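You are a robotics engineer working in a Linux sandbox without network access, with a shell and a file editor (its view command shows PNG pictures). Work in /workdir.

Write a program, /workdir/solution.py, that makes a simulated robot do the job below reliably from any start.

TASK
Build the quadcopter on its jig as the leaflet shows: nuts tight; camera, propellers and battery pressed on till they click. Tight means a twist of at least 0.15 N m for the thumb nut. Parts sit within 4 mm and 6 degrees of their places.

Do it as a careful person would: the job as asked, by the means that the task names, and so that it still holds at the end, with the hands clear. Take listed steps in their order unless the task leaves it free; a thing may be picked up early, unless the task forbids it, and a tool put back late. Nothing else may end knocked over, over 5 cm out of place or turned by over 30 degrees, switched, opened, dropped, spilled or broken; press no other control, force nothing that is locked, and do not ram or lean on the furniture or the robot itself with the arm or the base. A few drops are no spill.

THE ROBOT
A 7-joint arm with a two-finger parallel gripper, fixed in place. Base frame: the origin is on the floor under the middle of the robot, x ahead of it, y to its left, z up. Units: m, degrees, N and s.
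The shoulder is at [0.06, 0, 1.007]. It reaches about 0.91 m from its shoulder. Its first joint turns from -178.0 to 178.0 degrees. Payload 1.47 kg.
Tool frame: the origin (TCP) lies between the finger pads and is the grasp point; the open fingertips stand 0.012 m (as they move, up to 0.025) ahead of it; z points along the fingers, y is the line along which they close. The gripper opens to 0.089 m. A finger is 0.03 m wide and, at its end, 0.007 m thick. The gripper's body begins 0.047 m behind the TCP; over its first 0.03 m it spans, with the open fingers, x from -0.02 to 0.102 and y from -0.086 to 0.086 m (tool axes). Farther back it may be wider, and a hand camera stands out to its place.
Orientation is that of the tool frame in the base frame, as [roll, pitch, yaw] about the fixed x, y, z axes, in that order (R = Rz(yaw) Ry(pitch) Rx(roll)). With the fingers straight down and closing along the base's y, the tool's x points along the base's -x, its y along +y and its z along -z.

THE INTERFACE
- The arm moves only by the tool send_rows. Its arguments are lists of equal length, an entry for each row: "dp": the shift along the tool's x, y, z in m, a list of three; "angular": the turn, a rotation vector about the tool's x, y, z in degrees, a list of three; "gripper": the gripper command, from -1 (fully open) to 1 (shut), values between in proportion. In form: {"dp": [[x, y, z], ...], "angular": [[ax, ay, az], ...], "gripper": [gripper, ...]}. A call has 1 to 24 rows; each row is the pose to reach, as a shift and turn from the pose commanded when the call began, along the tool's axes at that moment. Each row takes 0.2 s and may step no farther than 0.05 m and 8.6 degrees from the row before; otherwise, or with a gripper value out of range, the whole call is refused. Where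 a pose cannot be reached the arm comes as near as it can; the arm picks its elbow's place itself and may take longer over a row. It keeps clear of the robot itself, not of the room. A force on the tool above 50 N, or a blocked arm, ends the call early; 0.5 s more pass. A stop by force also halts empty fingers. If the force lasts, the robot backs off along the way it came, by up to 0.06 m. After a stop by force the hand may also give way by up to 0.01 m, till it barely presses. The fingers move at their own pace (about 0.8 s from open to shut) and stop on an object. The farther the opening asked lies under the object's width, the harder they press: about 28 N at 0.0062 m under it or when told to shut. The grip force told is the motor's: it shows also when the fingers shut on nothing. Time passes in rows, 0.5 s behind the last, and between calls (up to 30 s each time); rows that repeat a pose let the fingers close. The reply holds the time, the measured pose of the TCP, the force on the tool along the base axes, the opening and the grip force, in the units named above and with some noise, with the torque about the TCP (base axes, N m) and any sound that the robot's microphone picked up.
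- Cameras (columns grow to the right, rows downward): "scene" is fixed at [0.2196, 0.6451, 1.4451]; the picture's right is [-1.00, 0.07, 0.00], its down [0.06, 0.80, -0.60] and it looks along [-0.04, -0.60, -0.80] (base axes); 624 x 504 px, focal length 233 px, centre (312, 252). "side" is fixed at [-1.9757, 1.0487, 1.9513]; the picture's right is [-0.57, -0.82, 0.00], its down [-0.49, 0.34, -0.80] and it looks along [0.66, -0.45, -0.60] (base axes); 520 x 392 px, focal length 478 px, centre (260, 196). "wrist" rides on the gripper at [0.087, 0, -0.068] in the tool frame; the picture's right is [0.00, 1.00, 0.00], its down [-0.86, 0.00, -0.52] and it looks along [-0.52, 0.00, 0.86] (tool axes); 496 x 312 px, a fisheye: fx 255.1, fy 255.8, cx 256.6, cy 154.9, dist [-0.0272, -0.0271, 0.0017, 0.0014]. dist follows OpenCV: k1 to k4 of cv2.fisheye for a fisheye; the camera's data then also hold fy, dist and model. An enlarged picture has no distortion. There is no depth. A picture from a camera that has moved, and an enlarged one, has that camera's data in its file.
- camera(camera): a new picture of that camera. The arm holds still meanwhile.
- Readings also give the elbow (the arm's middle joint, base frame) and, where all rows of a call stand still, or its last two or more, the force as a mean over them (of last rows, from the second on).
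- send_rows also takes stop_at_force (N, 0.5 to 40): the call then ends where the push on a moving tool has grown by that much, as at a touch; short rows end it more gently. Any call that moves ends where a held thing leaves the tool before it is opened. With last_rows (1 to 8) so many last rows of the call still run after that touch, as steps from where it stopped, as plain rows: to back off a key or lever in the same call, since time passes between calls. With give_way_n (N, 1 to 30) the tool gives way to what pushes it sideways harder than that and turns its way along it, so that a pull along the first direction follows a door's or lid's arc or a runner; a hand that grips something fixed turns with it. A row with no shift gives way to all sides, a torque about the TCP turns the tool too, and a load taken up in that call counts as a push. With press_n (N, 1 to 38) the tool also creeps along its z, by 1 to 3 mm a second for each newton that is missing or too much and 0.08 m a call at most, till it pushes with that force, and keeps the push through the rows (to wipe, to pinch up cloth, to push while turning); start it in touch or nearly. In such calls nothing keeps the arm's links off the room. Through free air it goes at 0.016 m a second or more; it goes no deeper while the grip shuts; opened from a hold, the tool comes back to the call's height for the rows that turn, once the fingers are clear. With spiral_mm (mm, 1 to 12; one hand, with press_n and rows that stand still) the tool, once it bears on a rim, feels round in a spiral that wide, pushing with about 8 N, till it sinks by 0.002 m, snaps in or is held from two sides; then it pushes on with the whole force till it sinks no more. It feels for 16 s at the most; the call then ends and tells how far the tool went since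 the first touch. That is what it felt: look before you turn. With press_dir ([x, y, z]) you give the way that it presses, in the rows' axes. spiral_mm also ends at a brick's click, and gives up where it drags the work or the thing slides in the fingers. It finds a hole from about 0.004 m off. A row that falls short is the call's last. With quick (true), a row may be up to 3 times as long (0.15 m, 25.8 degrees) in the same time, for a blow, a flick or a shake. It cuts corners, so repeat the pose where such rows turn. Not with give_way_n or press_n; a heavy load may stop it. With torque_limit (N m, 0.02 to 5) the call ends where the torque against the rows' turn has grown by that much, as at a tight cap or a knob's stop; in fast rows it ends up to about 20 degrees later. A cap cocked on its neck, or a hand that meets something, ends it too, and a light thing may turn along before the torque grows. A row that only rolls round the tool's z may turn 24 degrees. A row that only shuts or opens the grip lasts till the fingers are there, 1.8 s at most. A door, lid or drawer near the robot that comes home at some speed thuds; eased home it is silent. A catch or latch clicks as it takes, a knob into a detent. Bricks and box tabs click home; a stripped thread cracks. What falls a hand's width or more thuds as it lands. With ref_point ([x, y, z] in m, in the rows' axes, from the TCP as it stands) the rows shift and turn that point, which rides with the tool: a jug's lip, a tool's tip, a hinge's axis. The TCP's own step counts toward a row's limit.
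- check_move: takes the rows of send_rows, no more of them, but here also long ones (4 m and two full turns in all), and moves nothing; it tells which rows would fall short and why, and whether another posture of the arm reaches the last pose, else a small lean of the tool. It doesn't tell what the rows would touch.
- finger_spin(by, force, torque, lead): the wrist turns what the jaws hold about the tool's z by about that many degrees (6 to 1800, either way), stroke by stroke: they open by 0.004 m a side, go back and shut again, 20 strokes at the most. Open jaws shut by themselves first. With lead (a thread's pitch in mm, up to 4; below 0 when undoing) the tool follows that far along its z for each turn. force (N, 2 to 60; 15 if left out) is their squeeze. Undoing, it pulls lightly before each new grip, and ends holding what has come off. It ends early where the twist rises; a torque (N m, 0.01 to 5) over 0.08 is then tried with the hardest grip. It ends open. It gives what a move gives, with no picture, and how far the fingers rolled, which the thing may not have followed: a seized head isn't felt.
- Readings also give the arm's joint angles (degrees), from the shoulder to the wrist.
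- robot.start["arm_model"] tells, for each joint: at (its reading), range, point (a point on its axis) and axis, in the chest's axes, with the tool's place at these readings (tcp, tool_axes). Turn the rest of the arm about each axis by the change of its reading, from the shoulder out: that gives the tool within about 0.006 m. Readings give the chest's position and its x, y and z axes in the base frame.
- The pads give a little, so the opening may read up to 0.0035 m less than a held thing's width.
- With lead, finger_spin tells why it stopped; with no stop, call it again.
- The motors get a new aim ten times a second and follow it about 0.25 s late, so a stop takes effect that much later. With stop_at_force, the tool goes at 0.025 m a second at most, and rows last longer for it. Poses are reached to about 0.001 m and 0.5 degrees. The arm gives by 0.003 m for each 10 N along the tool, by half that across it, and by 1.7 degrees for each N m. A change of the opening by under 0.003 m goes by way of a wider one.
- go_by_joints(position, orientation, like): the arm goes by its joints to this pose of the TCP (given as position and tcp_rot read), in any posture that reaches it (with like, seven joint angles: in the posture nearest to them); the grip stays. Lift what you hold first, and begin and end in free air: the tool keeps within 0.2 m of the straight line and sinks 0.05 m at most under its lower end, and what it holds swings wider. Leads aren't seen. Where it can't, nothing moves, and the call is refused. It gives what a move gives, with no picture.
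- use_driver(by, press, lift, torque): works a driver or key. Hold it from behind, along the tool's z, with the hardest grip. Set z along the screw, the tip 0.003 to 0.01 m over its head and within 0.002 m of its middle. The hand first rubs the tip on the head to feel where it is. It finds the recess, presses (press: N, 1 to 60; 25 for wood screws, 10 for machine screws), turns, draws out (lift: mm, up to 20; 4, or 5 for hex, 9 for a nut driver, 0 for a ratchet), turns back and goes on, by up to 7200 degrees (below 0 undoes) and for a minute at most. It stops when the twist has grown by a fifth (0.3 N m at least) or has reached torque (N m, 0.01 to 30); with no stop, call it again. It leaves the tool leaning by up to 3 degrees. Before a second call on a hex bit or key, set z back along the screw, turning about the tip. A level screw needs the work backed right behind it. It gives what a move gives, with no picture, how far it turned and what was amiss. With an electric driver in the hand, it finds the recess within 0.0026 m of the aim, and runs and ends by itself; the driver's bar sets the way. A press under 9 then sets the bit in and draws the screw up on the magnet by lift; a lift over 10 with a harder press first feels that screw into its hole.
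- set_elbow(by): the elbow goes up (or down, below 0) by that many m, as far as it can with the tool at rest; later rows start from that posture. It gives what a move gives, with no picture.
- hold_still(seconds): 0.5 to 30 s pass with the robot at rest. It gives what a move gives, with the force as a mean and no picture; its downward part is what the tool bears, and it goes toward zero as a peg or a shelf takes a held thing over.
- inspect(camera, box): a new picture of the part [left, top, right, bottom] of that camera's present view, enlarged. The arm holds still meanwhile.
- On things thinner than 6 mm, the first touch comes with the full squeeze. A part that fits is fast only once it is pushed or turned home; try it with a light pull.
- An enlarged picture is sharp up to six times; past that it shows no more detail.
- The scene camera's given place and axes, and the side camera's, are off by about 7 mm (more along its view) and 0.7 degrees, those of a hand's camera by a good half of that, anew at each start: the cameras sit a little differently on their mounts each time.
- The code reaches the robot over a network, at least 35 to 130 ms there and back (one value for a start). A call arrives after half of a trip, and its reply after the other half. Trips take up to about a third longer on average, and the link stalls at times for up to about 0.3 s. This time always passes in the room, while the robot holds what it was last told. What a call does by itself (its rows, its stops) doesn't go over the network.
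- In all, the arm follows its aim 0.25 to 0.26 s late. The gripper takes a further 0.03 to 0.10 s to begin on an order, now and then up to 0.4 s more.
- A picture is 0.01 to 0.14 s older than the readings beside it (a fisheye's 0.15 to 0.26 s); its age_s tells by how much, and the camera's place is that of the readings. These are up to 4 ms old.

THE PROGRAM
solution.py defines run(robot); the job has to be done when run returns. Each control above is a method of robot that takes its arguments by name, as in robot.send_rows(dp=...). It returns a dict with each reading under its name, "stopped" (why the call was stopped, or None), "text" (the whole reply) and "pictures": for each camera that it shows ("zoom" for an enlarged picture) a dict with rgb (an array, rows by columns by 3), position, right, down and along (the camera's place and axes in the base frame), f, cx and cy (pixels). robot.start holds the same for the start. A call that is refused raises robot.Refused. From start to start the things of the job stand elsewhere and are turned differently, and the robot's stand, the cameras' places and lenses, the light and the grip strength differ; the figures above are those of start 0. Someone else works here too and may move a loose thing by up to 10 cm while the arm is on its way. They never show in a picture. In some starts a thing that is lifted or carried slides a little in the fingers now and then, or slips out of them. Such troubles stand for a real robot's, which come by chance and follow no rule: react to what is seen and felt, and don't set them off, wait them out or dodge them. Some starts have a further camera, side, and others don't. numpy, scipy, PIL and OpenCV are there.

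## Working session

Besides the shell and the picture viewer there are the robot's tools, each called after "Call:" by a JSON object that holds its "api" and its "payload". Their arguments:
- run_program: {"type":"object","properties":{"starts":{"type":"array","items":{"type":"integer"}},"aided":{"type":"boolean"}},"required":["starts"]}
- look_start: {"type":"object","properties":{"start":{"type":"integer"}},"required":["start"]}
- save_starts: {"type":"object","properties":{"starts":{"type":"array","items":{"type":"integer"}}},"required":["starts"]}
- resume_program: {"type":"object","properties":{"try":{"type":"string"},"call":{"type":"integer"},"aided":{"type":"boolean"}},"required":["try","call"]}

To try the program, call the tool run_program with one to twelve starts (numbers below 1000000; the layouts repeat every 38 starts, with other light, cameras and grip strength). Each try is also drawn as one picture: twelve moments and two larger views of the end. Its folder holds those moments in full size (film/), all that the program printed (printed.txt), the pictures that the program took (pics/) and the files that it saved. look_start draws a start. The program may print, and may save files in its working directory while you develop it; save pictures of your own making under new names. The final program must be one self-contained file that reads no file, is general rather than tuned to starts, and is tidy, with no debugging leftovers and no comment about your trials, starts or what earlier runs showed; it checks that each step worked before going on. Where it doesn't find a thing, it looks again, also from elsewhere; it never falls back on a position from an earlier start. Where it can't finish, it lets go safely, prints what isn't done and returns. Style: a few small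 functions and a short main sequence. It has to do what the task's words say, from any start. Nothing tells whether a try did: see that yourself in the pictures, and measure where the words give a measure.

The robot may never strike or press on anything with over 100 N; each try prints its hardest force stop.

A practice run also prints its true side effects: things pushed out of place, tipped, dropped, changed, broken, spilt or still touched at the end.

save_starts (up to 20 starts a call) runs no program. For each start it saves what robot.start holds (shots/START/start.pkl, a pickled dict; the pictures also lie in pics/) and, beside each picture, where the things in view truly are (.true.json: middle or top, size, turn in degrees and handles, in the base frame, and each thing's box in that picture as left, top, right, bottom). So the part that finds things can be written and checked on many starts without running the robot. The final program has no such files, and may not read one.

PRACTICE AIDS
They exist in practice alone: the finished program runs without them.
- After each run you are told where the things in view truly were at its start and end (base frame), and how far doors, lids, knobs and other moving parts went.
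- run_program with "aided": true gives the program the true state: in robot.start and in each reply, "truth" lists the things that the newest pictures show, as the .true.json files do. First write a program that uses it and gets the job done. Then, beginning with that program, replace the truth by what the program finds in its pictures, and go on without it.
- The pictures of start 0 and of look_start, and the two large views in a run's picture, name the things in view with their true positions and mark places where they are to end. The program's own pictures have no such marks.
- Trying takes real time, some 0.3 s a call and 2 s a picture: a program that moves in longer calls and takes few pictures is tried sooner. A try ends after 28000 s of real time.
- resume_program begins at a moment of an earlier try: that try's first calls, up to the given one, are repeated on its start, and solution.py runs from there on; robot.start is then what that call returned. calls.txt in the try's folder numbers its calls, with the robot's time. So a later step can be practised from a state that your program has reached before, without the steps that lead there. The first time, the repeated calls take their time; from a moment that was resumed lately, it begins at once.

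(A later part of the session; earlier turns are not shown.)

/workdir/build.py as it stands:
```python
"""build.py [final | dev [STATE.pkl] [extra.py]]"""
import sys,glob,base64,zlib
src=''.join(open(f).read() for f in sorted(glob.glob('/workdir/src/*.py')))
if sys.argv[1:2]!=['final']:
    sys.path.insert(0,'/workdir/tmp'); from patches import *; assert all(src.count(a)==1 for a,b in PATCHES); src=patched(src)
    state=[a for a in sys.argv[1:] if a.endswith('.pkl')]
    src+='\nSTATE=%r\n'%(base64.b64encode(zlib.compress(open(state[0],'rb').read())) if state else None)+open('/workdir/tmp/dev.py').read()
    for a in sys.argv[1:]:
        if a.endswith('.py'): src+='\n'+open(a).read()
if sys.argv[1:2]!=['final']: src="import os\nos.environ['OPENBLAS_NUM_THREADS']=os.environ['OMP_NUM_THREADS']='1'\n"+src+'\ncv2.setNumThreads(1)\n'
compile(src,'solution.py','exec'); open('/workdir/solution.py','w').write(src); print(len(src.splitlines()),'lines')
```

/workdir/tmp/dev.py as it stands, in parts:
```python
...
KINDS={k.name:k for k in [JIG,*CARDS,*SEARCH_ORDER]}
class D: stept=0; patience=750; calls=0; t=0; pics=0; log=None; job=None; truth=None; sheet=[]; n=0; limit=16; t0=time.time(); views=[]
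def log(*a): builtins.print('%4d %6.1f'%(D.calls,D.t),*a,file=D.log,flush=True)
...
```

```bash
cd /workdir; cat src/b_parts.py; cat tmp/vs.py tmp/lib.py tmp/mk.py tmp/ed.py
```

```text
# ---------------------------------------------------------------- the kit (x to the front, z up from a part's underside)

SIGNS = (-1, 1)
CORNERS = list(itertools.product(SIGNS, SIGNS))
ALL_ROUND = range(0, 360, 15)
ACROSS, ALONG = (0, 180), (90, 270)

# Two opposite faces: their middle, the headings they run along, their distance, length and height,
# how much they are liked for a grip, how far past them the fingertips may reach, and how they are tipped over.
Faces = namedtuple("Faces", "middle headings width length height merit past tip", defaults=[0, 4, 0])


class Kind:
    """A sort of thing: its shape, the colour it is found by, where it may be held, how many turns leave it the same,
    how else it may lie, how unsteadily, the colour of its base, from what lean it rights itself, which other
    poses look much the same, and which turns it over within the same outline."""

    def __init__(self, name, solids, key, faces=(), turns=1, rests=(), loose=1.0, ground=None, rights=20, alike=(), over=None):
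        self.name, self.shape, self.key, self.faces, self.over = name, Shape(solids), key, faces, over
        self.loose, self.ground, self.rights, self.alike = loose, ground, rights, [np.eye(4), *alike]
        self.rests = [np.eye(4)] * max(2 * len(rests), 1) + [pose(turn=turn) for turn in rests]
        self.twins = pose(turn=np.outer(np.arange(turns) * 360 / turns, UP))

    def unrest(self, poses):
        """A small penalty for leaning away from the ways in which the thing lies by itself."""
        ups = np.array([R[2, :3] for R in self.rests])
        if len(self.twins) > 2:
            off = np.abs(np.arccos(np.clip(poses[:, 2, 2:3], -1, 1)) - np.arccos(ups[:, 2]))
        else:
            off = np.arccos(np.clip(poses[:, 2, :3] @ ups.T, -1, 1))
        return (0.07 * off + 0.3 * np.maximum(off - 0.45, 0) + 0.02 * (1 - ups[:, 2])).min(1)

    def apart(self, A, B):
        """How far the points of the thing lie apart in two poses, on average."""
        points = self.shape.skin[::5]
        return np.linalg.norm(carry(A @ self.twins, points) - carry(B, points), axis=2).mean(1).min()


class Thing:
    def __init__(self, kind, T, loose=True):
        self.kind, self.shape, self.T, self.loose = kind, kind.shape, T, loose
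        self.parked = self.tries = 0

    @property
    def middle(self):
        return carry(self.T, self.shape.middle)

    @property
    def skin(self):
        return carry(self.T, self.shape.skin)


def wall(colour, x, y, yaw, length, thickness, z0, z1, lead):
    """A guide wall whose inner face stands at x, y and has a lead-in at its top."""
    section = (0, z0), (thickness, z0), (thickness, z1), (lead, z1), (0, z1 - 1.3 * lead)
    return Solid(colour, carry(at(x, y, 0, yaw), [(u, s * length / 2, z) for s in SIGNS for u, z in section]))


def board(name, colour, extras):
    solids = [block(colour, 0, 0, 41, 41, 3.2, 4.8, r=3), *extras,
              *[block("any", 0, 18 * s, 16, 5, 4.8, 8) for s in SIGNS],
              *[disc("brass", 15.25 * a, 15.25 * b, 7.5, 0, 8) for a, b in CORNERS],
              *[hole(15.25 * a, 15.25 * b, 4.5, 8) for a, b in CORNERS]]
    return Kind(name, solids, colour, [Faces((0, 0, 4.5), ACROSS, 41, 34, 3)], loose=0.5,
                alike=[at(yaw=yaw) for yaw in (90, 180, 270)])


def motor_arm(colour):
    solids = [block("black", -50.2, 0, 80.5, 14, 0, 6, r=2), disc("black", 0, 0, 27.6, 0, 6),
              disc("steel", 0, 0, 22, 6, 9.4), disc(colour, 0, 0, 24, 9.4, 20.1, bevel=0.8),
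              disc("steel", 0, 0, 4, 22, 30, bevel=0.8), block("white", -47.5, 0, 5, 8, 6, 8.5),
              hole(-84.5, 0, 4.3, 6), hole(-66.5, 0, 4.3, 6)]
    faces = [Faces((x, 0, 3), ACROSS, 14, 40, 6, (-60 - x) / 100) for x in (-33, -46, -60)]
    faces += [Faces((0, 0, 14.5), ALL_ROUND, 24, 2, 10, -0.3)]
    return Kind(f"{colour} motor arm", solids, colour, faces, rests=[(95, 0, 0), (-95, 0, 0)], rights=34)


def propeller(colour, pitch):
    outline = (5, 2.5), (10, 4.8), (16, 6.6), (23, 7.5), (30, 7.1), (37, 6.3), (43, 5.3), (48, 2.4)
    blade = carry(pose((0, 0, 4.4), (pitch, 0, 0)), [(x, a * y, b / 2) for x, y in outline for a, b in CORNERS])
    blade[:, 1] += math.copysign(2.6, pitch) * (blade[:, 0] / 48) ** 1.5
    solids = [disc(colour, 0, 0, 13.9, 0, 8.3), hole(0, 0, 5.4, 8.3),
              Solid(colour, blade), Solid(colour, blade * [-1, -1, 1])]
    faces = [Faces((0, 0, 4.3), ACROSS, 14, 2, 8.6, past=-1.8), *[Faces((24 * s, 0, 2.4), ACROSS, 14, 2, 2, -1.2) for s in SIGNS],
             *[Faces((0, 0, 4.2), ACROSS, 8.3, 12, 12, -0.5, -3, 90 * s) for s in SIGNS]]
    return Kind(f"{colour} propeller", solids, colour, faces, turns=2, rests=[(90, 0, 0), (-90, 0, 0), (180, 0, 0)], rights=45,
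                over=at(z=8.3, yaw=math.copysign(5.2, pitch)) @ FLIP)


JIG = Kind("jig", [
    block("grey", 6, 0, 195, 195, -8, 0, bevel=0.5), block("blue", 11, 0, 122, 40, 0, 9.5),
    patch("yellow", [(88, 15.6), (88, -15.6), (101.8, 0)], 0),
    wall("blue", 80.4, 0, 0, 24, 4, 0, 14.7, 1.5), wall("blue", -58.4, 0, 180, 24, 4, 0, 14.7, 1.5),
    *[wall("blue", 8 + 58 * a, 29.4 * b, 90 * b, 10, 4, 0, 14.7, 1.5) for a, b in CORNERS],
    *[disc("blue", 66 * a, 76 * b, 22, 0, 12.5, bevel=0.4) for a, b in CORNERS]], "blue", loose=0, ground="grey")
CARDS = [
    Kind("arm card", [
        block("tan", 0, 0, 270, 255, 0, 6),
        *[disc("black", x, 65 * s, 3.3, 6, 14) for x in (-100, -35) for s in SIGNS],
        *[block("black", x, 65 * s + y, 10, width, 6, 15.5) for x in (40, 105) for s in SIGNS
          for y, width in ((-22, 6), (38, 20))]], "tan", loose=0),
    Kind("plate card", [
        block("tan", 0, 0, 309, 247, 0, 6),
        *[disc("black", 125, y, 4, 6, 15) for y in (-95, -45, 15, 75)],
        *[block("black", x, y, 8, width, 6, 15.3) for x in (-107, -43) for y, width in ((-89.5, 40), (-3.5, 28), (77, 26))],
        *[block("tan", 52, y, 22, 22, 6, 12) for y in (-92, -20)]], "tan", loose=0)]

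BOTTOM = Kind("bottom plate", [
    block("black", 11, 0, 138, 58, 0, 3, r=7.5),
    *[disc("steel", x * a, y * b, 3, 3, 8.6, bevel=0.6) for x, y in ((12, 11), (23.55, 24.8)) for a, b in CORNERS],
    *[disc("steel", 44 * s, 0, 5, 3, 49, bevel=1) for s in SIGNS],
    *[wall("orange", 68, 9.9 * s, 90 * s, 18, 2.7, 3, 10.8, 1) for s in SIGNS],
    *[wall("orange", 68 + 10.2 * s, 0, 90 - 90 * s, 18, 1.7, 3, 7.8, 0.8) for s in SIGNS]], "orange",
    [*[Faces((x, 0, 1.5), ACROSS, 58, 40, 3, -abs(x - 11) / 100) for x in (11, -8, 32)],
     Faces((44, 0, 31), ALL_ROUND, 5, 2, 34, -0.5), Faces((-44, 0, 31), ALL_ROUND, 5, 2, 34, -0.8)])
CLAMP = Kind("clamp plate", [
    block("grey", 0, 0, 108, 44, 0, 3, r=5.2), *[hole(44 * s, 0, 5.6, 3) for s in SIGNS],
    *[disc("steel", 15.25 * a, 15.25 * b, 3, 3, 21.8, bevel=1) for a, b in CORNERS]], "grey",
    [*[Faces((x, 0, 1.5), ACROSS, 44, 40, 3, -abs(x) / 100) for x in (0, -18, 18, -34, 34)],
     *[Faces((15.25 * s, 0, 12), ACROSS, 33.5, 2, 16, -0.6) for s in SIGNS],
     *[Faces((0, 15.25 * s, 12), ALONG, 33.5, 2, 16, -0.6) for s in SIGNS]], turns=2)
TOP = Kind("top plate", [
    block("black", 0, 0, 116, 42, 0, 3, r=7.2), *[hole(44 * s, 0, 5.7, 3) for s in SIGNS],
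    *[wall("orange", 0, 15.35 * s, 90 * s, 36, 3.1, 3, 9, 1.2) for s in SIGNS],
    *[wall("orange", 27.35 * s, 0, 90 - 90 * s, 20, 3.1, 3, 6.5, 1) for s in SIGNS]], "orange",
    [Faces((0, 0, 1.5), ACROSS, 42, 40, 3), Faces((0, 0, 6), ACROSS, 37, 36, 6, -0.3)], turns=2)
SPEED_BOARD = board("speed controller", "green", [
    disc("navy", 0, 0, 7, 0, 13.7).moved(pose((-19.8, 0, 4.8), (0, -90, 0))),
    *[block("black", 9 * a, 6 * b, 5.7, 4.5, 4.8, 5.7) for a in (-1, 0, 1) for b in (-1.5, -0.5, 0.5, 1.5)]])
FLIGHT_BOARD = board("flight controller", "purple", [
    block("black", -4, 0, 12.2, 12.2, 4.8, 5.8), block("steel", 6, 0, 4, 4, 4.8, 4.85),
    patch("steel", [(7.8, 6.3), (7.8, -6.3), (16.2, 0)], 4.8)])
ARMS = {colour: motor_arm(colour) for colour in ("yellow", "red")}
PROPELLERS = {"yellow": propeller("yellow", -22), "red": propeller("red", 22)}
CAMERA = Kind("camera", [
    block("white", 0, 0, 18, 19, 0, 19.8, r=1.3, under=0.75),
    disc("black", 0, 0, 12.4, 8, 18, bevel=0.75).moved(pose((0, 0, 12.9), (0, 90, 0)))], "white",
    [Faces((0, 0, 10), ACROSS, 19, 16, 18), Faces((4.5, 0, 12.6), ALONG, 27, 8, 9, -0.6)],
    rests=[(90, 0, 0), (-90, 0, 0), (180, 0, 0), (0, -90, 0)],
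    alike=[at(z=10) @ pose(turn=(angle, 0, 0)) @ at(z=-10) for angle in (90, 180, 270)])
SLEEVE = Kind("sleeve", [disc("teal", 0, 0, 11.6, 0, 23.8), hole(0, 0, 6.5, 23.8)], "teal",
              [Faces((0, 0, 12), ALL_ROUND, 12, 2, 23)], turns=12, rests=[(90, 0, 0)], rights=8)
NUT = Kind("thumb nut", [
    disc("gold", 0, 0, 13.2, 0, 4.6), disc("gold", 0, 0, 23.8, 4.6, 13), hole(0, 0, 5.7, 13), hole(0, 0, 7.2, -0.02)], "gold",
    [Faces((0, 0, 8.6), ALL_ROUND, 24, 2, 8.6, past=-2)], turns=12, rests=[(50, 0, 0), (90, 0, 0), (180, 0, 0)],
    rights=16, alike=[at(z=17.2) @ FLIP])
BATTERY = Kind("battery", [
    block("blue", 0, 0, 54, 29.7, 1.3, 23.7, r=2.6, bevel=1.7, under=0.2), block("blue", 0, 0, 44, 20, 0, 1.3)], "blue",
    [Faces((0, 0, 12), ACROSS, 30, 48, 20), Faces((0, 0, 12), ALONG, 54, 26, 20, -0.3)], turns=2,
    rests=[(90, 0, 0), (-90, 0, 0), (0, 90, 0), (0, -90, 0), (180, 0, 0)], over=at(z=24) @ FLIP)

# The leaflet's steps: a part's seat on the bottom plate, the step whose part carries it, how far it is guided there,
# from how high it may slide home by itself, how high it may stand before it is made fast, how that is done,
# and how near to which spot on its length the fingers have to hold it.
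Step = namedtuple("Step", "kind seat host guided drop snug fix near", defaults=[None, (0, 99)])
ON_JIG = at(z=9.5)
MOTORS = [(colour, at(66.3 * a, 75.8 * b, 3, math.degrees(math.atan2(13.8 * b, 11.55 * a))))
          for colour, a, b in (("yellow", -1, -1), ("red", -1, 1), ("red", 1, -1), ("yellow", 1, 1))]
STEPS = [Step(BOTTOM, at(), None, 5.2, 0, 2.8),
         *[Step(ARMS[colour], seat, 0, 5.6, 0, 3.3, near=(-60, 20)) for colour, seat in MOTORS],
         Step(CLAMP, at(z=9), 0, 40, 4, 9),
         Step(SPEED_BOARD, at(z=12), 5, 19, 3, 6),
         Step(FLIGHT_BOARD, at(z=20), 5, 11, 3, 5),
         Step(CAMERA, at(68, 0, 3), 0, 7.8, 0, 3.5, "click", (0, 7)),
         *[Step(SLEEVE, at(44 * s, 0, 12), 0, 37, 12, 16) for s in SIGNS],
         Step(TOP, at(z=36), 0, 13, 3, 5),
         *[Step(NUT, at(44 * s, 0, 39), 0, 10, 0, 7, "screw", (0, 1.5)) for s in SIGNS],
         *[Step(PROPELLERS[colour], seat @ at(z=22), 1 + k, 8, 0, 5, "click", (0, 7)) for k, (colour, seat) in enumerate(MOTORS)],
         Step(BATTERY, at(z=39), 11, 6, 0, 3, "click", (0, 7))]
FRAME, STACK = 5, 14  # how many steps there are up to the last arm, and up to the last nut
SEARCH_ORDER = [SPEED_BOARD, FLIGHT_BOARD, BOTTOM, TOP, BATTERY, SLEEVE, *PROPELLERS.values(), *ARMS.values(), NUT,
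                CLAMP, CAMERA]
import sys,cv2
sys.path.insert(0,'/workdir/tmp')
from mk import sheet
ims=[cv2.imread('/workdir/runs/%s/v%03d.jpg'%(sys.argv[1],i))[...,::-1] for i in eval(sys.argv[2])]
sheet(ims,cols=int(sys.argv[3]) if len(sys.argv)>3 else 3,size=int(sys.argv[4]) if len(sys.argv)>4 else None)
import pickle,sys,time,os
sys.path.insert(0,'/workdir/tmp')
from mk import sheet
for _f in ('a_geom','b_parts','c_arm','d_vision','e_bench','f_grips','g_hands','h_job'):
    if os.path.exists(f'/workdir/src/{_f}.py'): exec(compile(__import__('patches').patched(open(f'/workdir/src/{_f}.py').read()),_f,'exec'))
np.set_printoptions(precision=2,suppress=True,linewidth=150)
STARTS=(0,1,2,4,5,6,7,8,9,10,11)
def pics(s): return pickle.load(open(f'/workdir/runs/008_start{s}/log.pkl','rb'))
def start(s): return pickle.load(open(f'/workdir/shots/{s}/start.pkl','rb'))
def overlay(v,items,scale=1,gamma=.75):
    im=cv2.resize(v.rgb,None,fx=scale,fy=scale,interpolation=cv2.INTER_CUBIC); im=(255*(im/255.)**gamma).astype(np.uint8)
    for sh,T in items:
        k,out,ci,co=sh.outline(carry(inv(T),v.eye))
        for u,a,b in zip((v.project(sh.points[k],T)+.5)*scale-.5,ci,co):
            if abs(u).max()<5000: cv2.circle(im,(int(u[0]*16),int(u[1]*16)),6,(0,255,0) if a!=b else (255,0,255),-1,cv2.LINE_AA,4)
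    return im
PAL=np.array([(0,0,0),(90,120,150),(190,170,110),(30,30,30),(150,150,150),(255,255,255),(0,0,0),(0,0,80),(255,0,0),(255,120,0),(200,150,0),(0,0,0),(255,255,0),(0,200,0),(0,200,200),(0,60,255),(160,0,255)],np.uint8)
def classes(v):
    p=v.planes.astype(int).copy(); p[0]=60; p[6]=0; p[7]=0; p[11]=0; im=PAL[p.argmax(0)]; im[p.argmax(0)==0]=(255,150,255); return im
KINDS={k.name:k for k in [JIG,*CARDS,*SEARCH_ORDER]}
def rd(run): return run if '/' in run else '/workdir/runs/'+run
def pk(run,i): return pickle.load(open(f'{rd(run)}/p{i:03d}.pkl','rb'))
def view(run,i,holding=False):
    d=pk(run,i); p=dict(d['picture']); p['rgb']=cv2.imdecode(p['rgb'],1); v=View(p,d['T'].copy(),d['gains']); v.d=d; v.index=i
    v.in_front=[(finger_solids(d['opening']),d['tool'])]
    if not d['held']: v.hidden|=v.mask(*v.in_front[0])
    return v
def state(run,name='C',things=None):
    st=pickle.load(open(f'{rd(run)}/state{name}.pkl','rb')); sc=Scene.__new__(Scene); sc.things=[]
    for n,T,l,p in things or st['things']: t=Thing(KINDS[n],T,l); t.parked=p; sc.things.append(t)
    sc.jig=sc.things[0]; sc.table=sc.jig.T[2,3]-8; sc.backdrop=Relief(st['frame'],st['heights'].astype(np.float32)); sc.clear=Relief(st['frame'],st['clear'].astype(np.float32)); sc.bare=Relief(st['frame'],0*sc.clear.heights); sc.elbow_room=Relief(st['frame'],cv2.distanceTransform(np.uint8(sc.backdrop.heights<120),cv2.DIST_L2,5)); sc.inland=Relief(st['frame'],cv2.distanceTransform(np.uint8(sc.backdrop.heights>-100),cv2.DIST_L2,5)); sc.st=st; sc.reserve()
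    return sc
def ps(T): return '%s %s'%(T[:3,3].round(2),turn_of(T).round(1))
def gs(g):
    if not g: return 'None'
    h,l=heading_and_lean(g.G); pl=(pose(turn=(0,0,-h))@pose(l))[:3,3]
    return 'w%.0f m%.2f drop%.1f pitch%.0f roll%.0f tip%s'%(g.faces.width,g.merit,g.drop,pl[1],pl[0],carry(g.G,(0,0,tip_reach(g.faces.width))).round(1))
import pickle,sys,cv2,numpy as np
def sheet(ims,cols=4,out='/workdir/tmp/a.png',size=None,labels=None):
    ims=[cv2.resize(i,(size,size),interpolation=cv2.INTER_CUBIC) if size else i.copy() for i in ims]
    H=max(i.shape[0] for i in ims); W=max(i.shape[1] for i in ims)
    ims=[cv2.copyMakeBorder(np.ascontiguousarray(i),0,H-i.shape[0],0,W-i.shape[1],0) for i in ims]
    for i,l in zip(ims,labels or []): cv2.putText(i,str(l),(5,20),0,0.6,(255,0,255),2)
    while len(ims)%cols: ims.append(ims[0]*0)
    cv2.imwrite(out,np.vstack([np.hstack(ims[i:i+cols]) for i in range(0,len(ims),cols)])[...,::-1])
if __name__=='__main__':
    L=pickle.load(open(sys.argv[1],'rb')); idx=eval(sys.argv[2])
    sheet([L[i]['rgb'] for i in idx],labels=[f"{i} {L[i].get('tag','')}" for i in idx],cols=int(sys.argv[3]) if len(sys.argv)>3 else 4,size=int(sys.argv[4]) if len(sys.argv)>4 else None)
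def sub(p,a,b):
    p='/workdir/src/'+p+'.py' if '/' not in p else p
    s=open(p).read(); assert s.count(a)==1,(p,s.count(a),a); open(p,'w').write(s.replace(a,b))
def func(p,name,new):
    """replace a def (top-level or method) by new text"""
    import ast
    p='/workdir/src/'+p+'.py'; s=open(p).read(); L=s.split('\n')
    n=[n for n in ast.walk(ast.parse(s)) if isinstance(n,(ast.FunctionDef,ast.ClassDef)) and n.name==name]; assert len(n)==1,(name,len(n)); n=n[0]
    a=min([n.lineno]+[d.lineno for d in n.decorator_list])-1
    L[a:n.end_lineno]=new.strip('\n').split('\n') if new.strip() else []
    open(p,'w').write('\n'.join(L))
```

```bash
cd /workdir; cat src/d_vision.py; cat tmp/fake.py | head -70; nproc
```

```text
# ---------------------------------------------------------------- seeing

HUES = {"red": (-23, 9, 0.35), "orange": (1, 8, 0.45), "gold": (15, 5, 0.4), "brass": (20, 11, 0.35),
        "yellow": (23, 7, 0.4), "green": (110, 24, 0.22), "teal": (148, 9, 0.4), "blue": (182, 11, 0.4),
        "purple": (235, 22, 0.2)}
UNSURE = 90
RANDOM = np.random.default_rng(0)


def ramp(x, zero, one):
    return np.clip((x - zero) / (one - zero), 0, 1)


def chroma(rgb):
    """Brightness, and the colour's place along blue to red and along purple to green."""
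    r, g, b = np.moveaxis(rgb, -1, 0)
    value = (r + g + b) / 3
    return value, (r - b) / (value + 50), (g - (r + b) / 2) * 1.155 / (value + 50)


def colour_planes(rgb):
    """How well each pixel fits each of the colours, from 0 to 255."""
    value, warm, green = chroma(rgb)
    strength, hue = np.hypot(warm, green), np.degrees(np.arctan2(green, warm))
    shade, glare = 1 + 0.7 * ramp(value, 110, 30), ramp(value, 180, 230)
    plain = ramp(np.abs(green - 0.02), 0.14, 0.09)

    def band(low, high):
        return plain * ramp(warm / shade, low - 0.02, low + 0.02) * ramp(warm / shade, high + 0.02, high - 0.02)

    planes = {"any": value / 255,
              "table": band(-0.28, -0.112) * ramp(value, 20, 35),
              "tan": band(0.11, 0.27) * ramp(value, 25, 45),
              "black": np.maximum(band(-0.112, 0.13) * ramp(value, 125, 60), ramp(value, 25, 15) * ramp(strength, 0.4, 0.25)),
              "grey": band(-0.112, 0.06) * ramp(value, 30, 60),
              "white": band(-0.07, 0.125) * ramp(value, 60, 110),
              "steel": band(-0.12, 0.13),
              "navy": ramp(value, 100, 50) * ramp(warm, 0.05, -0.1)}
    for name, (middle, width, least) in HUES.items():
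        planes[name] = (ramp(np.abs(wrap(hue - middle)) - 6 * glare, width + 5, width - 2)
                        * ramp(strength * (1 + glare), least - 0.1, least + 0.1))
    return (np.array([planes[name] for name in COLOURS]) * 255).astype(np.uint8)


def white_balance(picture):
    """The gains that give the bench top, which is the coolest of the large plain patches, its usual blue-grey."""
    rgb = cv2.GaussianBlur(picture["rgb"], (0, 0), 1.2).reshape(-1, 3).astype(np.float32)
    value, warm, green = chroma(rgb)
    top = plain = (warm > -0.42) & (np.abs(green - 0.02) < 0.12) & (value > 60) & (value < 170)
    if plain.sum() < 200:
        return np.ones(3, np.float32)
    for share in 5, 50, 50, 50, 50, 50:
        top = plain & (np.abs(warm - np.percentile(warm[top], share, method="nearest")) < 0.06)
    gains = np.array([0.86, 1.02, 1.12], np.float32) / np.median(rgb[top] / value[top, None], axis=0)
    return gains / gains.mean()


class View:
    """A picture without distortion, and where it was taken from."""

    def __init__(self, picture, T, gains):
        self.T, self.gains, self.f, self.centre = T, gains, picture["f"], np.array([picture["cx"], picture["cy"]]) - 0.5
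        rgb = cv2.GaussianBlur(picture["rgb"].astype(np.float32), (0, 0), 0.7) * gains
        self.planes = colour_planes(rgb)
        self.rgb = np.clip(rgb + 0.5, 0, 255).astype(np.uint8)
        self.size = np.array(self.rgb.shape[1::-1])
        self.hidden = np.pad(np.zeros(self.size[::-1] - 4, bool), 2, constant_values=True)
        self.eye, self.in_front, self.claims = self.T[:3, 3], [], {}

    def project(self, points, T=np.eye(4)):
        seen = carry((inv(self.T) @ T).astype(np.asarray(points).dtype), points)
        return seen[..., :2] * (self.f / np.maximum(seen[..., 2:], 5)) + self.centre.astype(seen.dtype)

    def rays(self, pixels):
        return unit(np.column_stack([(pixels - self.centre) / self.f, np.ones(len(pixels))])) @ self.T[:3, :3].T

    def cells(self, pixels):
        x, y = np.moveaxis((pixels + 0.5).astype(np.int32), -1, 0)
        return np.clip(y, 0, self.size[1] - 1), np.clip(x, 0, self.size[0] - 1)

    def shows(self, points):
        return ~self.hidden[self.cells(self.project(points))]

    def mask(self, solids, T, grow=2):
        mask = np.zeros(self.size[::-1], np.uint8)
        for solid in solids:
            hull = cv2.convexHull(np.clip(self.project(solid.corners, T), -9999, 9999).round().astype(np.int32))
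            cv2.fillConvexPoly(mask, hull, 1)
        return cv2.dilate(mask, np.ones((2 * grow + 1,) * 2, np.uint8)) > 0

    def claim(self, thing):
        """The pixels that this thing accounts for."""
        key = thing.kind.name, thing.T.tobytes()
        if key not in self.claims:
            self.claims[key] = False
            if self.shows(thing.skin).any():
                for colour in {s.colour for s in thing.shape.solids} - {"any", "tan", thing.kind.ground}:
                    solids = [s for s in thing.shape.solids if s.colour == colour]
                    self.claims[key] |= self.mask(solids, thing.T, 3) & (self.planes[COLOURS.index(colour)] > 25)
        return self.claims[key]

    def unexplained(self, things):
        """The colour planes, with what is hidden or belongs to these things marked as unsure."""
        taken = self.hidden.copy()
        for thing in things:
            taken |= self.claim(thing)
        planes = self.planes.copy()
        np.copyto(planes[1:], UNSURE, where=taken)
        return planes


def likeness(shape, poses, view, planes, count=96):
    """For each pose, how well the shape's colour borders agree with the picture, from 0 to 1."""
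    eyes = np.einsum("nji,nj->ni", poses[:, :3, :3], view.eye - poses[:, :3, 3])
    ways = shape.pairs_from(eyes)
    y, x = view.cells(view.project(shape.pairs[ways, :, :count].reshape(len(poses), -1, 3), poses))
    cell = (y * view.size[0] + x).reshape(len(poses), 2, count)
    fit = planes.ravel()[cell + shape.pair_colours[ways, None, :count] * planes[0].size] / np.float32(255)
    value = planes.ravel()[cell].astype(np.float32)
    contrast = np.minimum(np.abs(value[:, 0] - value[:, 1]) * 4 / (value[:, 0] + 30), 1)
    return np.mean(fit[:, 0] * (0.25 + 0.75 * np.maximum(1 - fit[:, 1], 0.8 * contrast)), 1)


def jiggled(poses, middle, eye, size, free):
    """Poses shaken about the shape's middle, most of all along the line of sight."""
    count, centres = len(poses), carry(poses, middle)
    size = size * RANDOM.uniform(0.2, 1.3, (count, 1))
    shift = RANDOM.normal(size=(count, 3)) * size * [1, 1, 0]
    shift += unit(centres - eye) * RANDOM.normal(size=(count, 1)) * size * free[0]
    turn = RANDOM.normal(size=(count, 3)) * size * free[1:]
    return pose(centres + shift, turn) @ shifted(poses, -centres)


def climb(score, T, middle, eye, size, free, rounds=9):
    """The best pose near T by a shrinking random search, and its score."""
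    poses = T[None]
    for k in range(rounds):
        trial = jiggled(poses[RANDOM.integers(len(poses), size=160)], middle, eye, size * 0.8 ** k, free)
        poses = np.concatenate([poses, trial])
        scores = score(poses)
        order = np.argsort(-scores)[:8]
        poses = poses[order]
    return poses[0], scores[order[0]]


def find_edges(shape, T, view, reach, others):
    """Where the picture's edges lie beside the shape's: points, image normals, offsets in pixels and weights."""
    k, out, inside, outside = shape.outline(carry(inv(T), view.eye))
    points = carry(T, shape.points[k])
    seen = view.shows(points)
    for solids, frame in others:
        to = carry(inv(frame), points) - carry(inv(frame), view.eye)
        seen &= first_hit(solids, carry(inv(frame), view.eye), unit(to))[0] > np.linalg.norm(to, axis=1) - 1.5
    k, out, inside, outside, points = k[seen], out[seen], inside[seen], outside[seen], points[seen]
    if not len(k):
        return points, np.zeros((0, 2)), np.zeros(0), np.zeros(0)
    pixels = view.project(points)
    normals = unit(view.project(shape.points[k] + 0.1 * shape.along[k], T) - pixels)[:, ::-1] * [1, -1]
    normals *= np.sign(np.sum(normals * (view.project(shape.points[k] + 0.1 * out, T) - pixels), 1))[:, None]
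    steps = np.arange(-reach - 4, reach + 5)
    line = (pixels[:, None] + steps[:, None] * normals[:, None]).astype(np.float32)
    rgb = cv2.remap(view.rgb.astype(np.float32), line, None, cv2.INTER_LINEAR, borderMode=cv2.BORDER_REPLICATE)
    slope = np.linalg.norm(rgb[:, 4:-2] - rgb[:, 2:-4], axis=2)
    before, here, after = slope[:, :-2], slope[:, 1:-1], slope[:, 2:]
    fit = view.planes[(inside[:, None], *view.cells(line))] / 255
    inner, outer = (fit[:, :-8] + fit[:, 1:-7] + fit[:, 2:-6]) / 3, (fit[:, 8:] + fit[:, 7:-1]) / 2
    strength = here / (rgb[:, 4:-4].mean(2) + 30) * (here >= before) * (here > after)
    merit = np.sqrt(ramp(strength, 0.03, 0.5)) * (0.1 + 0.9 * inner) * (1 - 0.5 * outer * (inside != outside)[:, None])
    best = np.arange(len(k)), np.argmax(merit * np.exp(-(steps[4:-4] / (reach + 1)) ** 2), 1)
    a, b, c = before[best], here[best], after[best]
    offsets = steps[4:-4][best[1]] + np.clip(0.5 * (a - c) / np.minimum(a - 2 * b + c, -1e-6), -1, 1)
    return points, normals, offsets, merit[best] * np.where(inside == outside, 0.5, 1)


def refine(shape, T, views, spread, others=(), prior=None, pivot=None, reaches=(10, 7, 5, 3, 2, 2), mount=1e-4):
    """Fit the pose to the edges in the views, and tell what share of the edges was found.

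    It may stray from the prior by about spread (shifts and turns, in the pivot's axes). With a mount of some
    millimetres, the camera's place on the hand is fitted too and the views are moved with it."""
    if not views:
        return T, 0
    prior = T if prior is None else prior
    pivot = at(*carry(T, shape.middle)) if pivot is None else pivot
    nudges = pose(np.eye(6)[:, :3] * 1e-3, np.eye(6)[:, 3:] * 1e-3)
    firmness = np.diag(1 / np.array([*spread, *[mount] * 3, *[mount / 5] * 3]) ** 2)
    for reach in reaches:
        rows = []
        for view in views:
            points, normals, offset, merit = find_edges(shape, T, view, reach, [*others, *view.in_front])
            moves = np.concatenate([pivot @ nudges @ inv(pivot), view.T @ inv(nudges) @ inv(view.T)])
            slopes = np.sum((view.project(points, moves) - view.project(points)) * normals, 2).T * 1e3
            error = 0.4 + 0.08 * view.f / np.linalg.norm(pivot[:3, 3] - view.eye)
            rows.append((slopes, offset, merit, merit * 60 / max(len(merit), 100) / error ** 2))
        J, offset, merit, weight = (np.concatenate(column) for column in zip(*rows))
        drift = inv(pivot) @ T @ inv(prior) @ pivot
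        drift, step = np.concatenate([drift[:3, 3], turn_of(drift), np.zeros(6)]), np.zeros(12)
        for _ in range(6):
            trust = weight / (1 + ((offset - J @ step) / (0.35 * reach)) ** 2) ** 2
            step = np.linalg.solve(J.T @ (J * trust[:, None]) + firmness + np.eye(12) * 0.02,
                                   J.T @ (trust * offset) - firmness @ drift)
        T = pivot @ pose(step[:3], step[3:6]) @ inv(pivot) @ T
        for view in views if mount > 0.1 else ():
            view.T[:] = view.T @ pose(step[6:9], step[9:])
    found = (np.abs(offset - J @ step) < 1.8) * np.minimum(merit * 5, 1)
    return T, found.sum() / max(len(found), 20)


def guesses(kind, view, pixels, ground, count):
    """Random resting poses that put a point of the kind's key colour on one of the pixels."""
    solids = [s for s in kind.shape.solids if s.colour == kind.key]
    ends = np.vstack([s.corners[RANDOM.integers(len(s.corners), size=(40, 2))] for s in solids])
    ends = ends[RANDOM.integers(len(ends), size=count)]
    marks = ends[:, 0] + (ends[:, 1] - ends[:, 0]) * RANDOM.random((count, 1))
    rests = np.array([shifted(R, -UP * carry(R, kind.shape.corners)[:, 2].min()) for R in kind.rests])
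    loose = RANDOM.random((count, 1)) ** 2 * kind.loose
    poses = (pose(turn=RANDOM.normal(size=(count, 3)) * loose * [18, 18, 0])
             @ pose(turn=np.outer(RANDOM.uniform(0, 360, count), UP)) @ rests[RANDOM.integers(len(rests), size=count)])
    marks = carry(poses, marks[:, None])[:, 0]
    rays, spots = view.rays(pixels[RANDOM.integers(len(pixels), size=count)]), view.eye[None]
    for _ in range(2):
        height = ground(spots) + np.maximum(marks[:, 2], 0) + 12 * loose[:, 0]
        spots = view.eye + rays * ((height - view.eye[2]) / np.minimum(rays[:, 2], -0.1))[:, None]
    return shifted(poses, spots - marks)


def distinct(kind, poses, scores, count):
    """The best poses that differ from each other, with their scores."""
    order = np.argsort(-scores)[:12 * count]
    poses, scores = poses[order], scores[order]
    marks = carry(poses[:, None] @ kind.twins[::max(len(kind.twins) // 6, 1)], np.array([kind.shape.low, kind.shape.high]))
    chosen, free = [], np.ones(len(poses), bool)
    while free.any() and len(chosen) < count:
        chosen.append(np.argmax(free))
        free &= np.linalg.norm(marks - marks[chosen[-1], 0], axis=3).max(2).min(1) > 0.3 * kind.shape.radius
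    return poses[chosen], scores[chosen]


def best_guesses(kind, view, planes, pixels, ground, count):
    """A few different poses that fit these pixels best, with their scores."""
    def score(poses, samples):
        return np.concatenate([likeness(kind.shape, poses[k:k + 2000], view, planes, samples)
                               for k in range(0, len(poses), 2000)]) - kind.unrest(poses)

    poses = guesses(kind, view, pixels, ground, count)
    poses = poses[np.argsort(-score(poses, 16))[:count // 8]]
    poses, scores = distinct(kind, poses, score(poses, 48), 48)
    free = (1, 2, 2, 2) if kind.loose else (4, 0, 0, 0.6)
    for size in (4, 3, 2.5, 2, 1.5):
        trials = np.concatenate([poses, jiggled(np.tile(poses, (24, 1, 1)), kind.shape.middle, view.eye, size, free)])
        scores = score(trials, 48).reshape(25, -1)
        poses = trials[np.argmax(scores, 0) * len(poses) + np.arange(len(poses))]
    return list(zip(*distinct(kind, poses, score(poses, 96), 4)[::-1]))


def key_pixels(kind, planes, radius):
    """The pixels in patches of the kind's key colour, with large patches thinned out to what suits its radius in pixels.
    White is so common that it counts only near black."""
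    def patches(colour, size):
        return cv2.morphologyEx((planes[COLOURS.index(colour)] > 140).astype(np.uint8), cv2.MORPH_OPEN, np.ones((size, size)))

    mask = patches(kind.key, 2)
    if kind.key == "white":
        mask &= cv2.distanceTransform(1 - patches("black", 3), cv2.DIST_L2, 3) < radius
    _, labels, stats, _ = cv2.connectedComponentsWithStats(mask)
    return np.argwhere(mask * RANDOM.random(mask.shape) > np.maximum(1 - 2 * radius ** 2 / stats[labels, 4], 0))[:, ::-1]
"""kinematic smoke test of the job logic, with vision stubbed"""
import sys,pickle,random; sys.path.insert(0,'/workdir/tmp')
from lib import *
random.seed(int(sys.argv[2])); P=float(sys.argv[3])
class Fake:
    class Refused(Exception): pass
    def __init__(s):
        s.start=start(0); s.T=shifted(pointing_down(0),(420,0,1000)); s.o=89; s.n=0; s.t=0; s.j1=0; s.w=0; s.total=0
    def reply(s,stopped=None,text=''):
        s.n+=1; r=posture(s.T)[2]; s.w=s.w+wrap(r-s.w)
        return {'position':s.T[:3,3]/1000,'tcp_rot':Rotation.from_matrix(s.T[:3,:3]).as_euler('xyz',degrees=True),'opening':s.o/1000,'grip_force':25,'ft_force':[0,0,3.0*(random.random()<.1)],'moment':[0,0,0],
          'joint angles':[170 if random.random()<.01 else 0,0,0,0,0,0,s.w],'text':text,'stopped':stopped,'elbow':[.06,0,1.3]}
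    def send_rows(s,dp,angular,gripper,**k):
        assert 1<=len(dp)<=24,len(dp); A=s.T; prev=np.eye(4); s.t+=.5+.2*len(dp); stop=None
        for d,a in zip(dp,angular):
            R=pose(np.array(d)*1000,a); lim=24 if not np.any(d) and not np.any(a[:2]) else 8.6
            assert distance(R,prev)<=50 and angle_between(R,prev)<=lim,(distance(R,prev),angle_between(R,prev)); prev=R; s.T=A@R; s.w=s.w+wrap(posture(s.T)[2]-s.w)
            if 'stop_at_force' in k and random.random()<P/5: stop='touch'; break
            if k.get('torque_limit',0)>.205 and random.random()<.3: stop='torque'; break
        s.o=max((1-gripper[-1])/2*89,WIDTH[0] if gripper[-1]==1 else 0)
        return s.reply(stop,'heard: snap' if k.get('stop_at_force',0)>8 and random.random()<.4 else '')
    def go_by_joints(s,position,orientation,like): s.T=pose(np.array(position)*1000,Rotation.from_euler('xyz',orientation,degrees=True).as_rotvec(degrees=True)); s.w=posture(s.T)[2]; return s.reply()
    def set_elbow(s,by): return s.reply()
WIDTH=[0]
_pick=Hands.pick
def pick(s,t,g,v): WIDTH[0]=g.faces.width; print('pick',t.kind.name,gs(g)); return _pick(s,t,g,v)
Hands.pick=pick
class V: 
    def __init__(s,T): s.eye=(T@HAND_CAMERA)[:3,3]
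Eyes.snap=lambda s,*a,**k:V(s.arm.T)
def survey(s): s.scene=state(sys.argv[1]); s.arm.note(s.arm.robot.reply()); return True
Eyes.survey=survey; Scene.update=lambda *a,**k:None; Scene.confirm=lambda *a:random.random()>P; Scene.seated=lambda *a:random.random()>P
Eyes.study=lambda s,t:s.two_looks(t.middle,t.shape.radius+42)
Hands.measure_held=lambda s:0
r=Fake(); run(r); print('calls',r.n,'time',r.t)
2
```

```bash
cd /workdir; sed -i 's/limit=16/limit=7/' tmp/dev.py; python build.py
```

```text
2202 lines
```

Call:
{"api": "run_program", "payload": {"starts": [28,31,36,29]}}

```text
start 28: the program ran to its end; ended at 1648 s after 934 calls; force stops 0; side effects: none; picture: runs/029_start28/film.png
truly, at the start (base frame, m): bottom plate middle [0.685, 0.322, 0.778], turned 90.0 degrees; red motor arm middle [0.236, 0.665, 0.766], turned 81.0 degrees; yellow motor arm middle [0.355, 0.585, 0.764], turned 52.0 degrees; yellow motor arm middle [0.132, 0.64, 0.763], turned -49.0 degrees; red motor arm middle [0.332, 0.75, 0.755], turned 171.0 degrees; spacer sleeve middle [0.503, 0.146, 0.758], turned -49.0 degrees; spacer sleeve middle [0.512, 0.372, 0.76], turned -72.0 degrees; clamp plate middle [0.776, 0.139, 0.754], turned 129.0 degrees; speed controller board middle [0.534, 0.236, 0.756], turned -45.0 degrees; flight controller board middle [0.581, 0.18, 0.756], turned -45.0 degrees; top plate middle [0.738, 0.202, 0.759], turned -45.0 degrees; red propeller middle [0.481, 0.567, 0.745], turned -106.0 degrees; yellow propeller middle [0.293, 0.343, 0.744], turned 78.0 degrees; yellow propeller middle [0.144, 0.451, 0.744], turned -50.0 degrees; red propeller middle [0.248, 0.732, 0.75], turned -22.0 degrees; thumb nut middle [0.403,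 0.296, 0.746], turned -156.0 degrees
truly, at the end (base frame, m): bottom plate middle [0.455, 0.392, 0.783], turned -45.0 degrees; red motor arm middle [0.4, 0.402, 0.776], turned 176.0 degrees; yellow motor arm middle [0.465, 0.337, 0.776], turned -86.0 degrees; yellow motor arm middle [0.459, 0.462, 0.776], turned 95.0 degrees; red motor arm middle [0.525, 0.396, 0.776], turned -5.0 degrees; clamp plate middle [0.463, 0.399, 0.778], turned -45.0 degrees; speed controller board middle [0.467, 0.404, 0.774], turned -45.0 degrees; flight controller board middle [0.462, 0.399, 0.782], turned -45.0 degrees; top plate middle [0.463, 0.399, 0.798], turned -45.0 degrees; red propeller middle [0.362, 0.404, 0.788], turned 177.0 degrees; yellow propeller middle [0.468, 0.299, 0.788], turned -87.0 degrees; yellow propeller middle [0.456, 0.5, 0.788], turned -86.0 degrees; red propeller middle [0.563, 0.393, 0.788], turned -4.0 degrees; thumb nut middle [0.494, 0.431, 0.803], turned -60.0 degrees; thumb nut middle [0.432, 0.368, 0.803], turned -80.0 degrees; nose camera middle [0.411, 0.348, 0.772], turned -45.0 degrees
112 the bottom plate slipped out of the fingers
129 the bottom plate slipped out of the fingers
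248 the red motor arm slipped out of the fingers

start 31: the program ran to its end; ended at 1752 s after 1006 calls; force stops 0; side effects: none; picture: runs/029_start31/film.png
truly, at the start (base frame, m): bottom plate middle [0.656, 0.358, 0.777], turned 133.0 degrees; red motor arm middle [0.129, 0.557, 0.76], turned -147.0 degrees; yellow motor arm middle [0.39, 0.288, 0.758], turned 5.0 degrees; yellow motor arm middle [0.353, 0.703, 0.761], turned -54.0 degrees; red motor arm middle [0.356, 0.581, 0.761], turned 47.0 degrees; spacer sleeve middle [0.701, 0.134, 0.758], turned 160.0 degrees; spacer sleeve middle [0.802, 0.33, 0.758], turned -1.0 degrees; clamp plate middle [0.899, 0.212, 0.754], turned 149.0 degrees; speed controller board middle [0.607, 0.251, 0.756], turned -43.0 degrees; flight controller board middle [0.655, 0.197, 0.756], turned -43.0 degrees; top plate middle [0.812, 0.223, 0.759], turned -43.0 degrees; red propeller middle [0.384, 0.327, 0.747], turned -109.0 degrees; yellow propeller middle [0.229, 0.613, 0.75], turned -173.0 degrees; yellow propeller middle [0.534, 0.596, 0.744], turned -43.0 degrees; red propeller middle [0.384, 0.469, 0.75], turned -52.0 degrees; thumb nut middle [0.48, 0.261, 0.746], turned 31.0 degrees
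truly, at the end (base frame, m): bottom plate middle [0.527, 0.392, 0.783], turned -45.0 degrees; red motor arm middle [0.472, 0.402, 0.776], turned 176.0 degrees; yellow motor arm middle [0.537, 0.337, 0.776], turned -86.0 degrees; yellow motor arm middle [0.53, 0.462, 0.776], turned 96.0 degrees; red motor arm middle [0.597, 0.396, 0.776], turned -6.0 degrees; clamp plate middle [0.534, 0.399, 0.778], turned -45.0 degrees; speed controller board middle [0.539, 0.404, 0.774], turned -45.0 degrees; flight controller board middle [0.534, 0.399, 0.782], turned -45.0 degrees; top plate middle [0.534, 0.399, 0.798], turned 135.0 degrees; red propeller middle [0.635, 0.392, 0.788], turned 175.0 degrees; yellow propeller middle [0.539, 0.299, 0.788], turned 93.0 degrees; yellow propeller middle [0.526, 0.5, 0.788], turned 96.0 degrees; red propeller middle [0.434, 0.405, 0.788], turned -3.0 degrees; thumb nut middle [0.566, 0.431, 0.803], turned -54.0 degrees; thumb nut middle [0.503, 0.369, 0.803], turned -65.0 degrees; nose camera middle [0.483, 0.348, 0.772], turned -45.0 degrees
287 the fingers met something at the clamp plate
299 the fingers met something at the clamp plate
349 the fingers met something at the clamp plate
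926 the yellow propeller was not caught

start 36: the program ran to its end; ended at 1194 s after 757 calls; force stops 0; side effects: none; picture: runs/029_start36/film.png
truly, at the start (base frame, m): bottom plate middle [0.596, -0.264, 0.771], turned -166.0 degrees; red motor arm middle [0.288, -0.147, 0.755], turned 87.0 degrees; yellow motor arm middle [0.259, 0.02, 0.761], turned -38.0 degrees; yellow motor arm middle [0.592, 0.144, 0.755], turned -139.0 degrees; red motor arm middle [0.597, -0.129, 0.76], turned 170.0 degrees; spacer sleeve middle [0.503, -0.211, 0.76], turned -149.0 degrees; spacer sleeve middle [0.247, -0.089, 0.752], turned 15.0 degrees; clamp plate middle [0.5, -0.311, 0.764], turned 13.0 degrees; speed controller board middle [0.397, -0.296, 0.756], turned -88.0 degrees; flight controller board middle [0.393, -0.368, 0.756], turned -88.0 degrees; top plate middle [0.524, -0.459, 0.759], turned -88.0 degrees; red propeller middle [0.316, -0.09, 0.744], turned -43.0 degrees; yellow propeller middle [0.307, 0.296, 0.744], turned -127.0 degrees; yellow propeller middle [0.495, -0.055, 0.752], turned 77.0 degrees; red propeller middle [0.61, 0.029, 0.744], turned 65.0 degrees; thumb nut middle [0.431, -0.193, 0.754], turned -37.0 degrees
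truly, at the end (base frame, m): bottom plate middle [0.449, -0.145, 0.782], turned -90.0 degrees; red motor arm middle [0.418, -0.099, 0.776], turned 130.0 degrees; yellow motor arm middle [0.259, 0.02, 0.761], turned -38.0 degrees; yellow motor arm middle [0.501, -0.098, 0.776], turned 50.0 degrees; red motor arm middle [0.501, -0.191, 0.776], turned -50.0 degrees; clamp plate middle [0.501, -0.311, 0.764], turned 13.0 degrees; speed controller board middle [0.397, -0.296, 0.756], turned -88.0 degrees; flight controller board middle [0.393, -0.368, 0.756], turned -88.0 degrees; top plate middle [0.524, -0.459, 0.759], turned -88.0 degrees; red propeller middle [0.316, -0.09, 0.744], turned -43.0 degrees; yellow propeller middle [0.307, 0.296, 0.744], turned -127.0 degrees; yellow propeller middle [0.495, -0.055, 0.752], turned 77.0 degrees; red propeller middle [0.61, 0.029, 0.744], turned 65.0 degrees; thumb nut middle [0.253, -0.402, 0.746], turned -165.0 degrees; nose camera middle [0.417, -0.559, 0.75], turned 3.0 degrees; flight battery middle [0.317, -0.513, 0.758], turned 95.0 degrees
111 the fingers met something at the yellow propeller
123 the fingers met something at the yellow propeller
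135 the fingers met something at the yellow propeller
400 no yellow motor arm was found
561 no yellow motor arm was found
725 no yellow motor arm was found
KeyboardInterrupt
                                                            ^^^^^^^^^^^^^^^^^^^^^^^
KeyboardInterrupt

start 29: the program ran to its end; ended at 1439 s after 846 calls; force stops 0; side effects: none; picture: runs/029_start29/film.png
truly, at the start (base frame, m): bottom plate middle [0.546, 0.394, 0.777], turned 124.0 degrees; red motor arm middle [0.084, 0.571, 0.761], turned -130.0 degrees; yellow motor arm middle [0.336, 0.613, 0.761], turned -17.0 degrees; yellow motor arm middle [0.188, 0.713, 0.766], turned -167.0 degrees; red motor arm middle [0.509, 0.541, 0.755], turned 113.0 degrees; spacer sleeve middle [0.301, 0.323, 0.752], turned 160.0 degrees; spacer sleeve middle [0.37, 0.333, 0.752], turned 90.0 degrees; clamp plate middle [0.623, 0.289, 0.766], turned -45.0 degrees; speed controller board middle [0.476, 0.265, 0.756], turned -45.0 degrees; flight controller board middle [0.523, 0.21, 0.756], turned -45.0 degrees; top plate middle [0.68, 0.233, 0.759], turned -45.0 degrees; red propeller middle [0.441, 0.644, 0.744], turned -43.0 degrees; yellow propeller middle [0.181, 0.671, 0.752], turned -42.0 degrees; yellow propeller middle [0.309, 0.465, 0.748], turned -128.0 degrees; red propeller middle [0.145, 0.51, 0.75], turned 70.0 degrees; thumb nut middle [0.725, 0.366, 0.746], turned -102.0 degrees
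truly, at the end (base frame, m): bottom plate middle [0.421, 0.427, 0.783], turned -45.0 degrees; red motor arm middle [0.491, 0.432, 0.776], turned -5.0 degrees; yellow motor arm middle [0.425, 0.497, 0.776], turned 95.0 degrees; yellow motor arm middle [0.431, 0.373, 0.776], turned -85.0 degrees; red motor arm middle [0.366, 0.437, 0.776], turned 176.0 degrees; clamp plate middle [0.428, 0.435, 0.778], turned -45.0 degrees; speed controller board middle [0.433, 0.439, 0.774], turned -45.0 degrees; flight controller board middle [0.428, 0.434, 0.782], turned -45.0 degrees; top plate middle [0.428, 0.434, 0.798], turned -45.0 degrees; red propeller middle [0.529, 0.429, 0.788], turned -4.0 degrees; yellow propeller middle [0.435, 0.335, 0.788], turned -86.0 degrees; yellow propeller middle [0.422, 0.535, 0.788], turned -86.0 degrees; red propeller middle [0.328, 0.44, 0.788], turned 177.0 degrees; thumb nut middle [0.459, 0.466, 0.803], turned 135.0 degrees; thumb nut middle [0.397, 0.404, 0.803], turned 160.0 degrees; nose camera middle [0.377, 0.384, 0.772], turned -45.0 degrees
```

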